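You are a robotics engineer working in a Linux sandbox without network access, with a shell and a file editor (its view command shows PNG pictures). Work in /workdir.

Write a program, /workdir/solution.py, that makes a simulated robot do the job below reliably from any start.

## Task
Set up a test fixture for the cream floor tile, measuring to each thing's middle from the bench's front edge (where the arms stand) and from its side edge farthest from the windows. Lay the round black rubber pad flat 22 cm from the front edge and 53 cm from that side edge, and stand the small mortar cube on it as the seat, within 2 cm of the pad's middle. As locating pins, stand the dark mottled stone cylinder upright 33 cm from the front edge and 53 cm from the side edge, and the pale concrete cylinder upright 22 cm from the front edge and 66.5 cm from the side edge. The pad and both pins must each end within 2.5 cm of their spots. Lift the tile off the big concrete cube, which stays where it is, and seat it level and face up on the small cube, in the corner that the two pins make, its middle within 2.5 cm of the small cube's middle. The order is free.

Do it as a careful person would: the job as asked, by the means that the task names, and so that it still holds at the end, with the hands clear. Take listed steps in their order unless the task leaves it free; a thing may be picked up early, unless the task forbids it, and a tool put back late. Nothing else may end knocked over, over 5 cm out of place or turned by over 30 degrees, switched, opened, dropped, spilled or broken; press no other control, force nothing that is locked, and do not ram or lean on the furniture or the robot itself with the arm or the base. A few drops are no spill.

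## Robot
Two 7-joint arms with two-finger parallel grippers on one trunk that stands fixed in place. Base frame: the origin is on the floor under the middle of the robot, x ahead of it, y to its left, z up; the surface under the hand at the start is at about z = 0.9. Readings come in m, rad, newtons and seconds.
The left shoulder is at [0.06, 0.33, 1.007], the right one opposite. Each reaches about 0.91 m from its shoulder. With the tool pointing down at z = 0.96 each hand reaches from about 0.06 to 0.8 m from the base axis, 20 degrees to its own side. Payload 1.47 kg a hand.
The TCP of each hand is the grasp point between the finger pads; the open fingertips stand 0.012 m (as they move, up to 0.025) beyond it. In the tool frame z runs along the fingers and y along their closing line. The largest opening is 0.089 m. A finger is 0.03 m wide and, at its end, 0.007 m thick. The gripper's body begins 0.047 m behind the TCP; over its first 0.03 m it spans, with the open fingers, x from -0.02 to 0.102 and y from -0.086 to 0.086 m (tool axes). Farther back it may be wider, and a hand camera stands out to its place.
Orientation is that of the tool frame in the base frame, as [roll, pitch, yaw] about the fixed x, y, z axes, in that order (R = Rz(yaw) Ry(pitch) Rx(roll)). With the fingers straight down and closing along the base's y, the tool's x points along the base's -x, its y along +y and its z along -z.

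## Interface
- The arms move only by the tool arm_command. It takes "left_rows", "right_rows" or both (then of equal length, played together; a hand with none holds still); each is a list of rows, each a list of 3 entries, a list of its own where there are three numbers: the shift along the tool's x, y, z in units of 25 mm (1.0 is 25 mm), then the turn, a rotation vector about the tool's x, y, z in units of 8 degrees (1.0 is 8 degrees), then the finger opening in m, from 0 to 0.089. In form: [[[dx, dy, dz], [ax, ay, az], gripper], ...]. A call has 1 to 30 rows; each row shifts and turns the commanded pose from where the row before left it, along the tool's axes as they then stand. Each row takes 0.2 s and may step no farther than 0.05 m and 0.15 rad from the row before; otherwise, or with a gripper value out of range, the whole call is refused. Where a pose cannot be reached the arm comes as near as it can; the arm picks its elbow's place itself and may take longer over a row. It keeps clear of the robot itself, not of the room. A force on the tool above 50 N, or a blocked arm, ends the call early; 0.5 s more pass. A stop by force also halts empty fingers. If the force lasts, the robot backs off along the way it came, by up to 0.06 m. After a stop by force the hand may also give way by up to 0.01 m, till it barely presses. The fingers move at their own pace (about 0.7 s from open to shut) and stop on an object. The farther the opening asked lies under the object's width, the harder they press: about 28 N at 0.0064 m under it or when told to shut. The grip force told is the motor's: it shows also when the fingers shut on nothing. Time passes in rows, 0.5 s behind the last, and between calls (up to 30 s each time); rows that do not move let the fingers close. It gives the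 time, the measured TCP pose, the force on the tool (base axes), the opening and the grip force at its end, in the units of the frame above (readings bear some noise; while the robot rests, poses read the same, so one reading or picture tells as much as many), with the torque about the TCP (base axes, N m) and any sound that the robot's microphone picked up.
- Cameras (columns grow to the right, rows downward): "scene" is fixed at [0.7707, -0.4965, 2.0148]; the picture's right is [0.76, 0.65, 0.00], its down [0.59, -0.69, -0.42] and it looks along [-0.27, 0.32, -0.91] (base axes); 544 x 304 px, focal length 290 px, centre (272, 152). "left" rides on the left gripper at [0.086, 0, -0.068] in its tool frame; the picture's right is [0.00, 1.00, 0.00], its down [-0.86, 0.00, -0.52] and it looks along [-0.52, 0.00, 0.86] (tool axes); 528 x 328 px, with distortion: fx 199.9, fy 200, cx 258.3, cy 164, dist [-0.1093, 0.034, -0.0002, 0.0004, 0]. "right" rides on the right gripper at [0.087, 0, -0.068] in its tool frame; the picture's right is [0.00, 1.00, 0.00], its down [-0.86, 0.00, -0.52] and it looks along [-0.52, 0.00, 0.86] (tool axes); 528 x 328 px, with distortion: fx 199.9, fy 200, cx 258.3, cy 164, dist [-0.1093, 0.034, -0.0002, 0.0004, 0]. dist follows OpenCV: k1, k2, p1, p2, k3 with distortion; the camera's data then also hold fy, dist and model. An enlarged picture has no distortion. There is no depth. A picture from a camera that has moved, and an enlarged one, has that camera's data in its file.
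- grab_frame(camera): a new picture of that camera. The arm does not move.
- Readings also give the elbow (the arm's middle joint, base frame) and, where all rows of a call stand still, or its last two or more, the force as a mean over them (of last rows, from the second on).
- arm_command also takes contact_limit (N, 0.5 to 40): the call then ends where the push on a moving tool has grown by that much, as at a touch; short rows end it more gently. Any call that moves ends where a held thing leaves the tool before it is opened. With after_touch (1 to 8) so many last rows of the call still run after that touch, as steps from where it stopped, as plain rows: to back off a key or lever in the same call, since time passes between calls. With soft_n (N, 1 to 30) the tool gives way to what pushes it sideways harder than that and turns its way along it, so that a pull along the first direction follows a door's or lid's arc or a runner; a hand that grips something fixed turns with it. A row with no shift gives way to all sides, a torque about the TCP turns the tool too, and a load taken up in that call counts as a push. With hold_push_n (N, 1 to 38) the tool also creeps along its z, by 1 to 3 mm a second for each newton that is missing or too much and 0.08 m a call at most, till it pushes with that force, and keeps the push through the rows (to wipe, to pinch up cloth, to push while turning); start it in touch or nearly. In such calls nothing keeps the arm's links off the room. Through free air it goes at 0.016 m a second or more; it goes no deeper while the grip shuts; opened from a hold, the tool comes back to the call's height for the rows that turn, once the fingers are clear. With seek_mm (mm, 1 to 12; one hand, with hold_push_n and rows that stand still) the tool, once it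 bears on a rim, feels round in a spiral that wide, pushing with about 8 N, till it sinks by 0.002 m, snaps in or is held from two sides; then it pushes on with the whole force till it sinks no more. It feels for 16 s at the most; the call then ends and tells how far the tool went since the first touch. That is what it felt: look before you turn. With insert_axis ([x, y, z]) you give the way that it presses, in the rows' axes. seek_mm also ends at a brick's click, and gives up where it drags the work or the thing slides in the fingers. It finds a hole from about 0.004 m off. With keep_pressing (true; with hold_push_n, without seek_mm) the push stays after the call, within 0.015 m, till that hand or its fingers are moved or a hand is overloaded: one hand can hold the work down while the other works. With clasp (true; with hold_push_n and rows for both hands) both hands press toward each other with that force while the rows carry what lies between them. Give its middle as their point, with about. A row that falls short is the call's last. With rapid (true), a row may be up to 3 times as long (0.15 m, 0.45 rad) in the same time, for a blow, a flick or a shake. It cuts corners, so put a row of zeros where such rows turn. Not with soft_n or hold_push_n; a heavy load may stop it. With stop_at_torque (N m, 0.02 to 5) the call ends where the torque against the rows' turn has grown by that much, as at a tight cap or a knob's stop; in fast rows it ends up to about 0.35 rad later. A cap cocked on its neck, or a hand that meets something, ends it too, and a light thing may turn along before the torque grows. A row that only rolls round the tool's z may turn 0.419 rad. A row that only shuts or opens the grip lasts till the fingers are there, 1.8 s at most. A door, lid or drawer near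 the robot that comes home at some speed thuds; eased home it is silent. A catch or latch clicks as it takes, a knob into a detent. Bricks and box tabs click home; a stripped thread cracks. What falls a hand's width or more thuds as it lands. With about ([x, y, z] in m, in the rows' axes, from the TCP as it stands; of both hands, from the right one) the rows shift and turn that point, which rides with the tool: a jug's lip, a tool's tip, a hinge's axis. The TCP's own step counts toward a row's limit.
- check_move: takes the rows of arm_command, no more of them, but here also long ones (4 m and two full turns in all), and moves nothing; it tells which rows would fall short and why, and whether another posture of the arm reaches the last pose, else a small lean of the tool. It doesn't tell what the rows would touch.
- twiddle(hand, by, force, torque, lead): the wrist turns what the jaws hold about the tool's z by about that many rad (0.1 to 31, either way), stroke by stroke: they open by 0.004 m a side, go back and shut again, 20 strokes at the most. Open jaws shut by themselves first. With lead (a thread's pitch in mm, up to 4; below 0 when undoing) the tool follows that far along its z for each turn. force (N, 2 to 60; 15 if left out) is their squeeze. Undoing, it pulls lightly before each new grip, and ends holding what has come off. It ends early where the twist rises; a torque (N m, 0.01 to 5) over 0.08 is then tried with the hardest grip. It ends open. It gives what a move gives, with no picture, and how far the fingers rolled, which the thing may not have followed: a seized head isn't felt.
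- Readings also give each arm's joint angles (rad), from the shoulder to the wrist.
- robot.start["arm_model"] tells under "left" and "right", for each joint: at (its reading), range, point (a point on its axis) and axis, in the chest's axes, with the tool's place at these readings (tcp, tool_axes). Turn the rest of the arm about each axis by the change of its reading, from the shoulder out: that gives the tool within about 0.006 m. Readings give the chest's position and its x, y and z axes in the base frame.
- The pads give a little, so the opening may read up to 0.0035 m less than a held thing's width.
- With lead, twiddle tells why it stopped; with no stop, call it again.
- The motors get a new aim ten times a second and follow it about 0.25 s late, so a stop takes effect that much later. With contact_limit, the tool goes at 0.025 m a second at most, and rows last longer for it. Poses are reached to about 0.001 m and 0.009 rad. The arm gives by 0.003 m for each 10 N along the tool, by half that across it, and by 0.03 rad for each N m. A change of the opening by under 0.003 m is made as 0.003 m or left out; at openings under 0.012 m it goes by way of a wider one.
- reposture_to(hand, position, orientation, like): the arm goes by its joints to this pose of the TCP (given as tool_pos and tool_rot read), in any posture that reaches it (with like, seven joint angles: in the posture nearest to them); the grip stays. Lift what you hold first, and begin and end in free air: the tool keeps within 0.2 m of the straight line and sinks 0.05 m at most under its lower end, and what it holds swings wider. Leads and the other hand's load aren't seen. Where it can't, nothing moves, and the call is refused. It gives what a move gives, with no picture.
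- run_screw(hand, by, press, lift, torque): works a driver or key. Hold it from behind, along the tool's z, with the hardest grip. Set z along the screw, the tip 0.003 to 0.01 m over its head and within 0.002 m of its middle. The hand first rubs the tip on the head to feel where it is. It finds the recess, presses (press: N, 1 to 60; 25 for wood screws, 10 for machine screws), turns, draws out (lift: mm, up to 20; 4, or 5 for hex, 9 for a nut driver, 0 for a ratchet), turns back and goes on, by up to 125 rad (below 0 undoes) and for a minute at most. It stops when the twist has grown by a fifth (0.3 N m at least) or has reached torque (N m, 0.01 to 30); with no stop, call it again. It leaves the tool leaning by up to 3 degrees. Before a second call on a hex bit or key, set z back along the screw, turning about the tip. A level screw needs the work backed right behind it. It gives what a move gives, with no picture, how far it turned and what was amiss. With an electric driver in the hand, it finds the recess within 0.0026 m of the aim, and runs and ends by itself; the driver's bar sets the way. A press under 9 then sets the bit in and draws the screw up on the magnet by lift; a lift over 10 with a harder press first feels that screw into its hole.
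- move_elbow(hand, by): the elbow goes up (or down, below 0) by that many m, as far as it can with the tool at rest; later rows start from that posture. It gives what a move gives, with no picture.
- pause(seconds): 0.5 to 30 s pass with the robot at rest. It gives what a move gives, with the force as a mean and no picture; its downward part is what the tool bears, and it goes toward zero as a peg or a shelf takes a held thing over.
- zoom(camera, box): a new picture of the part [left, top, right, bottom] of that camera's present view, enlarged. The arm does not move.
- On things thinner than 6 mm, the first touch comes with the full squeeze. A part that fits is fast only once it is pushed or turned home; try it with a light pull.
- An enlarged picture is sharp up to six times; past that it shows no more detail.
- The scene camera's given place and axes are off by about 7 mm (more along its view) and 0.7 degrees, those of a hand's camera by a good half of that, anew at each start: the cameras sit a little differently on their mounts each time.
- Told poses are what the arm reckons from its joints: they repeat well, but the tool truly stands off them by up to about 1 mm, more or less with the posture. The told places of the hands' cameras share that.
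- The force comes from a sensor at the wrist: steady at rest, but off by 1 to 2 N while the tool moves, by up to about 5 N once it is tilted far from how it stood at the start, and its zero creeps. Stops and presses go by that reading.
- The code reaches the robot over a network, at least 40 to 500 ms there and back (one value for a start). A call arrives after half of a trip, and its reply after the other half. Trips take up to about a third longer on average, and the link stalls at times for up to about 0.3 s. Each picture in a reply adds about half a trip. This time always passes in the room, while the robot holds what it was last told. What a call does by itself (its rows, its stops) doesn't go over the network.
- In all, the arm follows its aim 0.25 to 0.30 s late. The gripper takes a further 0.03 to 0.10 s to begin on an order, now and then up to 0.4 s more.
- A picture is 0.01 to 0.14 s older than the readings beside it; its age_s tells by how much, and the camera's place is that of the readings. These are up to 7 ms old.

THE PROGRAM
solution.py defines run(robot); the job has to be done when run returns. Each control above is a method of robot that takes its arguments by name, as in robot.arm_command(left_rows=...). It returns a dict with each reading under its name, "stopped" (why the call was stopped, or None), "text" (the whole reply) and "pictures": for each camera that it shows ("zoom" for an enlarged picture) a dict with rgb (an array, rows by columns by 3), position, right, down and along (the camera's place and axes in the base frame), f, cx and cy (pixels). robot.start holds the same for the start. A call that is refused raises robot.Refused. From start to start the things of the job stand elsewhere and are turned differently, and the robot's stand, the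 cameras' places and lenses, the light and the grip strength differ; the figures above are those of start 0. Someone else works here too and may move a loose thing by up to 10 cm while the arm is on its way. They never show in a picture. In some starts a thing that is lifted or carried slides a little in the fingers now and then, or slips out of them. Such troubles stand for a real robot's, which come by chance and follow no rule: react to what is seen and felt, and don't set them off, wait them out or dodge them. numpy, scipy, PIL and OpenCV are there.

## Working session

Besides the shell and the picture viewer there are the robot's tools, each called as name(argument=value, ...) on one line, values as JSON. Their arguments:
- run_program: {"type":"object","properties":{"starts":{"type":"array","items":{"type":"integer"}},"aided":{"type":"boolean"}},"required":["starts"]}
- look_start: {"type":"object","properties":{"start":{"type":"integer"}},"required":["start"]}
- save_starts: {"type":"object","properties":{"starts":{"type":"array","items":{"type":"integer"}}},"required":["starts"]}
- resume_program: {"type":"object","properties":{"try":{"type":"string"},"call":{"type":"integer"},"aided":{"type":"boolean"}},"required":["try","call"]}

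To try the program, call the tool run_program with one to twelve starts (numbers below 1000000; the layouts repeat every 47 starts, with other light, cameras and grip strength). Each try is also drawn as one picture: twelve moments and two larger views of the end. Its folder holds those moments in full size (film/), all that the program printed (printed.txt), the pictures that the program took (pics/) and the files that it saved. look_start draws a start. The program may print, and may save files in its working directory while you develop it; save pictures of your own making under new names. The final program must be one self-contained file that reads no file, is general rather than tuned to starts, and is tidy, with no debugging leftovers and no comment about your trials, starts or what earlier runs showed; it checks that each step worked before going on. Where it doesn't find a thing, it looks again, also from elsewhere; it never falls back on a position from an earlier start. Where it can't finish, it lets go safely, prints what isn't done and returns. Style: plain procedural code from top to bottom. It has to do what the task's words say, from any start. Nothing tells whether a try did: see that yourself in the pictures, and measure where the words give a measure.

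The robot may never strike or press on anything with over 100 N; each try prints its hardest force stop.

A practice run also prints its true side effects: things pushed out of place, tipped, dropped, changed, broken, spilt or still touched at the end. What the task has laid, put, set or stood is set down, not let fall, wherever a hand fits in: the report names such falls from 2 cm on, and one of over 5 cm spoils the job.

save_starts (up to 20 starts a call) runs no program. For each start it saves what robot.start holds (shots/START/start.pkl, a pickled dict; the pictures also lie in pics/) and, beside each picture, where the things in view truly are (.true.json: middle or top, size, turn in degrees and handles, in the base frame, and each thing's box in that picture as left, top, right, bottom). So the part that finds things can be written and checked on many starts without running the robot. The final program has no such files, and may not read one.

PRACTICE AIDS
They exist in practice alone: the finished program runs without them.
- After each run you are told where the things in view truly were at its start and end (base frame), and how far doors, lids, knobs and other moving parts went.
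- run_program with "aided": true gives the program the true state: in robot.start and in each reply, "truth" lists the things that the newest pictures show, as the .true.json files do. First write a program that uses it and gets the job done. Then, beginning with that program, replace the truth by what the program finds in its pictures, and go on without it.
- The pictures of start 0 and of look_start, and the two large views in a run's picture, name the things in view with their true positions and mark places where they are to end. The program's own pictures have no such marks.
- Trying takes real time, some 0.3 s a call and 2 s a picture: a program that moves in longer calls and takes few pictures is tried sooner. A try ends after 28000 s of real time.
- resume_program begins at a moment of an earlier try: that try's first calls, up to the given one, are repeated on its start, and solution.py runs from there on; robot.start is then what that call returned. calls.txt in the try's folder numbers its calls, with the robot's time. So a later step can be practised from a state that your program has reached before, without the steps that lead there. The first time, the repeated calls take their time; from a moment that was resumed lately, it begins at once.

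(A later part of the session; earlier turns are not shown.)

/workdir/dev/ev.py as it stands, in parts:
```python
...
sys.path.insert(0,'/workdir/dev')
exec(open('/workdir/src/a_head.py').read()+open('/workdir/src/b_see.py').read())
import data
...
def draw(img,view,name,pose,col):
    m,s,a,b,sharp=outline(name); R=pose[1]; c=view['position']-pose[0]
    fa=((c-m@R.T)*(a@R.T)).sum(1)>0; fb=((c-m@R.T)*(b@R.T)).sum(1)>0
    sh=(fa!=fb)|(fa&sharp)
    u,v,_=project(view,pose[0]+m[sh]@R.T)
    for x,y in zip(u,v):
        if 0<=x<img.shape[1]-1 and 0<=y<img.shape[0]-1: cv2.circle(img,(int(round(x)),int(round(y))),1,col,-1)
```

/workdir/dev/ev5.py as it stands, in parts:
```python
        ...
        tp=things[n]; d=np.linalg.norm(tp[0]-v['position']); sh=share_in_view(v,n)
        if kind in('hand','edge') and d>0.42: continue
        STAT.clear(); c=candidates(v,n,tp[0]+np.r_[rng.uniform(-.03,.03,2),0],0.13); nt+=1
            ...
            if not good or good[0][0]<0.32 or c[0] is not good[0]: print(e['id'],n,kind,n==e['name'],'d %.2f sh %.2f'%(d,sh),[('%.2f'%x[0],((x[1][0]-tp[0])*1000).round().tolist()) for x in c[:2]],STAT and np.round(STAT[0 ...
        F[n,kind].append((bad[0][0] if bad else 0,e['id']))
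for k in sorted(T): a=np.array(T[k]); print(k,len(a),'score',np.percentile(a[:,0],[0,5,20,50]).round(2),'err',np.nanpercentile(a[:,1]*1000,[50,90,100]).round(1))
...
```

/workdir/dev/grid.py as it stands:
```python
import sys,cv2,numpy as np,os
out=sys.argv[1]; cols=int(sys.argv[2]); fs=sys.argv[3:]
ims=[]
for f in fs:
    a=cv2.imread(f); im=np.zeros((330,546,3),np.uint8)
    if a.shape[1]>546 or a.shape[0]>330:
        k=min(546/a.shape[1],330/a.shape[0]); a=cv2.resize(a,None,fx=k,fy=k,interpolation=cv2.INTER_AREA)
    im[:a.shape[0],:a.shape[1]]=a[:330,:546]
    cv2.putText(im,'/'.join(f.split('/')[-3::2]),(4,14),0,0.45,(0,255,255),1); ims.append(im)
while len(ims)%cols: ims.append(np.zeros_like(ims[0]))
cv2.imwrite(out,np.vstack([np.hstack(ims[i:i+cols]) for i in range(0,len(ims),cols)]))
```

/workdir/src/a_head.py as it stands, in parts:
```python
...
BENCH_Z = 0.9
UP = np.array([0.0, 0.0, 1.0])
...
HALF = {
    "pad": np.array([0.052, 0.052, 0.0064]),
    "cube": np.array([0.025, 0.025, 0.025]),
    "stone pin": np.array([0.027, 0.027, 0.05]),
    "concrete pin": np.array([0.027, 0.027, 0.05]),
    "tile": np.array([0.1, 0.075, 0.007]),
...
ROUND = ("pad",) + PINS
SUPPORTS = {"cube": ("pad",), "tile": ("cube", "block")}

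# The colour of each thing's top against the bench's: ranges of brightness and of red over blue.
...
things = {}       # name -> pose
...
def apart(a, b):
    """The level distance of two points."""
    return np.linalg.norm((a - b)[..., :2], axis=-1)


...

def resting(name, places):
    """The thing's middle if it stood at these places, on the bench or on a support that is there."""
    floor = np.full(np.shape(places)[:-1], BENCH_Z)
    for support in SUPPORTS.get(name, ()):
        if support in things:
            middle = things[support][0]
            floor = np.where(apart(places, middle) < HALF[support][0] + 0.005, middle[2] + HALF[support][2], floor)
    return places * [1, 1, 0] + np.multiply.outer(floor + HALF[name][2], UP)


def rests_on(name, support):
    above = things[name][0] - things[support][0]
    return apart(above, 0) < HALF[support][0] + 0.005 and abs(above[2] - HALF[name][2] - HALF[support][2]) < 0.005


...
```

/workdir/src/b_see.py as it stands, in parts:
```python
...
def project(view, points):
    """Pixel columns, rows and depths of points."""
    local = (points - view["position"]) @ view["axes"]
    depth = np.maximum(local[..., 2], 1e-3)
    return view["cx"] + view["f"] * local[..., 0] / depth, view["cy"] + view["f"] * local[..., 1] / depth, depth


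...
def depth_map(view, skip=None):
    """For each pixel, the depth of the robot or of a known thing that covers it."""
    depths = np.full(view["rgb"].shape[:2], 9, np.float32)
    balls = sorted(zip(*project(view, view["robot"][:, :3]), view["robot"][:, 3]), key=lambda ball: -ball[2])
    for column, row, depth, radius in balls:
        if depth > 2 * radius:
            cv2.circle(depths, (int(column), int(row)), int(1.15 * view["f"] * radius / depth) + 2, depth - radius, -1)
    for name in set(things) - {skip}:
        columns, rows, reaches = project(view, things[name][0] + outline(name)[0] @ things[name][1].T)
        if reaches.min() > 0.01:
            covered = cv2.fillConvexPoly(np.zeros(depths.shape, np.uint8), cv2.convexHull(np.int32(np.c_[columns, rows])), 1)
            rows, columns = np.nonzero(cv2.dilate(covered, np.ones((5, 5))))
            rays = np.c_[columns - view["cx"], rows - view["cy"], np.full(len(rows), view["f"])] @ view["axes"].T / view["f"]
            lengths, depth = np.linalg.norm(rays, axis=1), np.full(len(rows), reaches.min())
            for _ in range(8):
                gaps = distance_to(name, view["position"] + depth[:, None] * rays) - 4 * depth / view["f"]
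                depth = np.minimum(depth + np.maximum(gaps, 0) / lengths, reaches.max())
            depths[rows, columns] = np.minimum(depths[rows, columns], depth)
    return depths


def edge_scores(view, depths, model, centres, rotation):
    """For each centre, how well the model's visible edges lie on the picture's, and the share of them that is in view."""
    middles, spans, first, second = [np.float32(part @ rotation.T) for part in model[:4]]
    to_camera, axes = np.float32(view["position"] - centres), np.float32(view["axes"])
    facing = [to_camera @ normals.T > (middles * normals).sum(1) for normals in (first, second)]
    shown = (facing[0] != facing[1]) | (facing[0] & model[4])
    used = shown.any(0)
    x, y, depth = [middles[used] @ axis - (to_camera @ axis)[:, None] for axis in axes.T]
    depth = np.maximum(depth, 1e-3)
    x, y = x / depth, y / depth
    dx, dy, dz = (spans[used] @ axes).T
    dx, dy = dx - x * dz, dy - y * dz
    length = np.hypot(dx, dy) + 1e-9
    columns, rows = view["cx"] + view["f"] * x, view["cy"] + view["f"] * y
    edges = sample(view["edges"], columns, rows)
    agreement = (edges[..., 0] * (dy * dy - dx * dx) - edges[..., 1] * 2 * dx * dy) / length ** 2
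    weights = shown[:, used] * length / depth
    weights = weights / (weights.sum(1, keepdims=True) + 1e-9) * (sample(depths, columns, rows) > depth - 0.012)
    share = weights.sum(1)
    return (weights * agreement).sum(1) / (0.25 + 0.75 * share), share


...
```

```bash
cd /workdir && python3 - <<'EOF'
s=open('src/b_see.py').read()
s=s.replace("depth = np.maximum(local[..., 2], 1e-3)","depth = np.maximum(local[..., 2], 0.02)").replace("depth = np.maximum(depth, 1e-3)","depth = np.maximum(depth, 0.02)").replace("reaches.min() > 0.01","reaches.min() > 0.02")
open('src/b_see.py','w').write(s)
s=open('src/a_head.py').read()
s=s.replace('''SUPPORTS = {"cube": ("pad",), "tile": ("cube", "block")}\n''','''SUPPORT = {"cube": "pad", "tile": "cube"}\n''')
a=s.index("def resting("); b=s.index("def rests_on")
s=s[:a]+'''def resting(name, places):
    """The thing's middle at these places: on its support if that is there, else on the bench (the tile: on the block)."""
    floor = np.full(places.shape[:-1], BENCH_Z + (2 * HALF["block"][2] if name == "tile" else 0))
    support = SUPPORT.get(name)
    if support in things:
        middle = things[support][0]
        floor = np.where(apart(places, middle) < HALF[support][0] + 0.005, middle[2] + HALF[support][2], floor)
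    return places * [1, 1, 0] + np.multiply.outer(floor + HALF[name][2], UP)


'''+s[b:]
open('src/a_head.py','w').write(s)
s=open('dev/ev5.py').read()
s=s.replace("        F[n,kind]","""        if bad and bad[0][0]>0.3 and n!='tile':
            img=np.clip(v['rgb'],0,255).astype(np.uint8)[:,:,::-1].copy(); draw(img,v,n,bad[0][1],(0,0,255)); cv2.imwrite('/tmp/fp/%s_%s_%.2f.png'%(e['id'][4:],n.replace(' ',''),bad[0][0]),img)
        F[n,kind]""").replace("if kind in('hand','edge') and d>0.42: continue","if kind in('hand','edge') and d>0.42 or (kind=='edge' and n=='tile'): continue")
open('dev/ev5.py','w').write(s)
EOF
mkdir -p /tmp/fp; rm -f /tmp/fp/*; export OMP_NUM_THREADS=1; (python3 dev/ev5.py 'runs/009_*' 0 > /tmp/e0.txt 2>&1 &  python3 dev/ev5.py 'runs/009_*' 1 > /tmp/e1.txt 2>&1; wait); cat /tmp/e0.txt /tmp/e1.txt| grep -v "^(" | cut -c1-170; ls /tmp/fp; mkdir -p /tmp/x/y; python3 dev/grid.py /tmp/g1.png 3 /tmp/fp/*.png
```

```text
009_start32#10 stone pin hand True d 0.19 sh 1.00 [('0.45', [4.0, 13.0, 0.0]), ('0.22', [16.0, 35.0, 0.0])] [0.593 0.999]
false ('concrete pin', 'edge') 3 []
false ('concrete pin', 'hand') 96 [('0.26', 'start6#5'), ('0.25', 'start16#8'), ('0.23', 'start4#21')]
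false ('concrete pin', 'scene') 14 [('0.30', 'start0#0'), ('0.27', 'start26#0'), ('0.27', 'start0#25')]
false ('concrete pin', 'zoom') 45 [('0.27', 'start32#2'), ('0.26', 'start14#32'), ('0.24', 'start0#26')]
false ('cube', 'edge') 23 []
false ('cube', 'hand') 147 [('0.32', 'start14#20'), ('0.32', 'start6#7'), ('0.28', 'start6#11')]
false ('cube', 'scene') 14 [('0.22', 'start4#0')]
false ('cube', 'zoom') 45 [('0.27', 'start26#26')]
false ('pad', 'edge') 23 [('0.27', 'start0#19'), ('0.26', 'start4#19'), ('0.26', 'start22#31')]
false ('pad', 'hand') 127 [('0.34', 'start4#13'), ('0.24', 'start32#6')]
false ('pad', 'scene') 14 []
false ('pad', 'zoom') 45 []
false ('stone pin', 'edge') 23 []
false ('stone pin', 'hand') 141 [('0.27', 'start22#24'), ('0.26', 'start32#11'), ('0.25', 'start4#24')]
false ('stone pin', 'scene') 14 [('0.38', 'start32#34'), ('0.31', 'start32#0'), ('0.27', 'start0#0')]
false ('stone pin', 'zoom') 45 [('0.29', 'start22#32'), ('0.28', 'start32#26'), ('0.27', 'start0#17')]
false ('tile', 'hand') 90 [('0.42', 'start32#5'), ('0.41', 'start26#32'), ('0.40', 'start14#27')]
false ('tile', 'scene') 14 [('0.47', 'start16#0'), ('0.40', 'start14#31'), ('0.39', 'start0#0')]
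false ('tile', 'zoom') 45 [('0.48', 'start32#23'), ('0.47', 'start4#20'), ('0.46', 'start16#20')]
0.11988521705974232
numpy/lib/_nanfunctions_impl.py:1406: RuntimeWarning: All-NaN slice encount
  return _nanquantile_unchecked(
009_start29#22 concrete pin edge False d 0.36 sh 0.77 [] [1.387 1.088]
false ('concrete pin', 'edge') 3 [('0.22', 'start5#21')]
false ('concrete pin', 'hand') 44 [('0.25', 'start5#5'), ('0.23', 'start29#24')]
false ('concrete pin', 'scene') 7 [('0.34', 'start13#0')]
false ('concrete pin', 'zoom') 23 []
false ('cube', 'edge') 12 []
false ('cube', 'hand') 75 [('0.31', 'start25#20'), ('0.31', 'start5#20'), ('0.30', 'start13#14')]
false ('cube', 'scene') 7 [('0.22', 'start5#0')]
false ('cube', 'zoom') 23 []
false ('pad', 'edge') 12 [('0.25', 'start25#28'), ('0.25', 'start5#25'), ('0.25', 'start29#22')]
false ('pad', 'hand') 71 [('0.25', 'start29#15'), ('0.23', 'start25#22')]
false ('pad', 'scene') 7 []
false ('pad', 'zoom') 23 []
false ('stone pin', 'edge') 12 []
false ('stone pin', 'hand') 77 [('0.25', 'start25#18'), ('0.24', 'start25#14'), ('0.24', 'start25#32')]
false ('stone pin', 'scene') 7 [('0.31', 'start13#0'), ('0.23', 'start5#31')]
false ('stone pin', 'zoom') 23 [('0.28', 'start13#1')]
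false ('tile', 'hand') 47 [('0.40', 'start5#5'), ('0.39', 'start5#27'), ('0.37', 'start5#29')]
false ('tile', 'scene') 7 [('0.41', 'start29#0'), ('0.39', 'start25#34'), ('0.35', 'start13#0')]
false ('tile', 'zoom') 23 [('0.42', 'start13#23'), ('0.42', 'start29#3'), ('0.40', 'start29#20')]
0.12319399490508123
start0#0_concretepin_0.30.png
start13#0_concretepin_0.34.png
start13#0_stonepin_0.31.png
start13#14_cube_0.30.png
start14#20_cube_0.32.png
start25#20_cube_0.31.png
start32#0_stonepin_0.31.png
start32#34_stonepin_0.38.png
start4#13_pad_0.34.png
start5#20_cube_0.31.png
start6#7_cube_0.32.png
```

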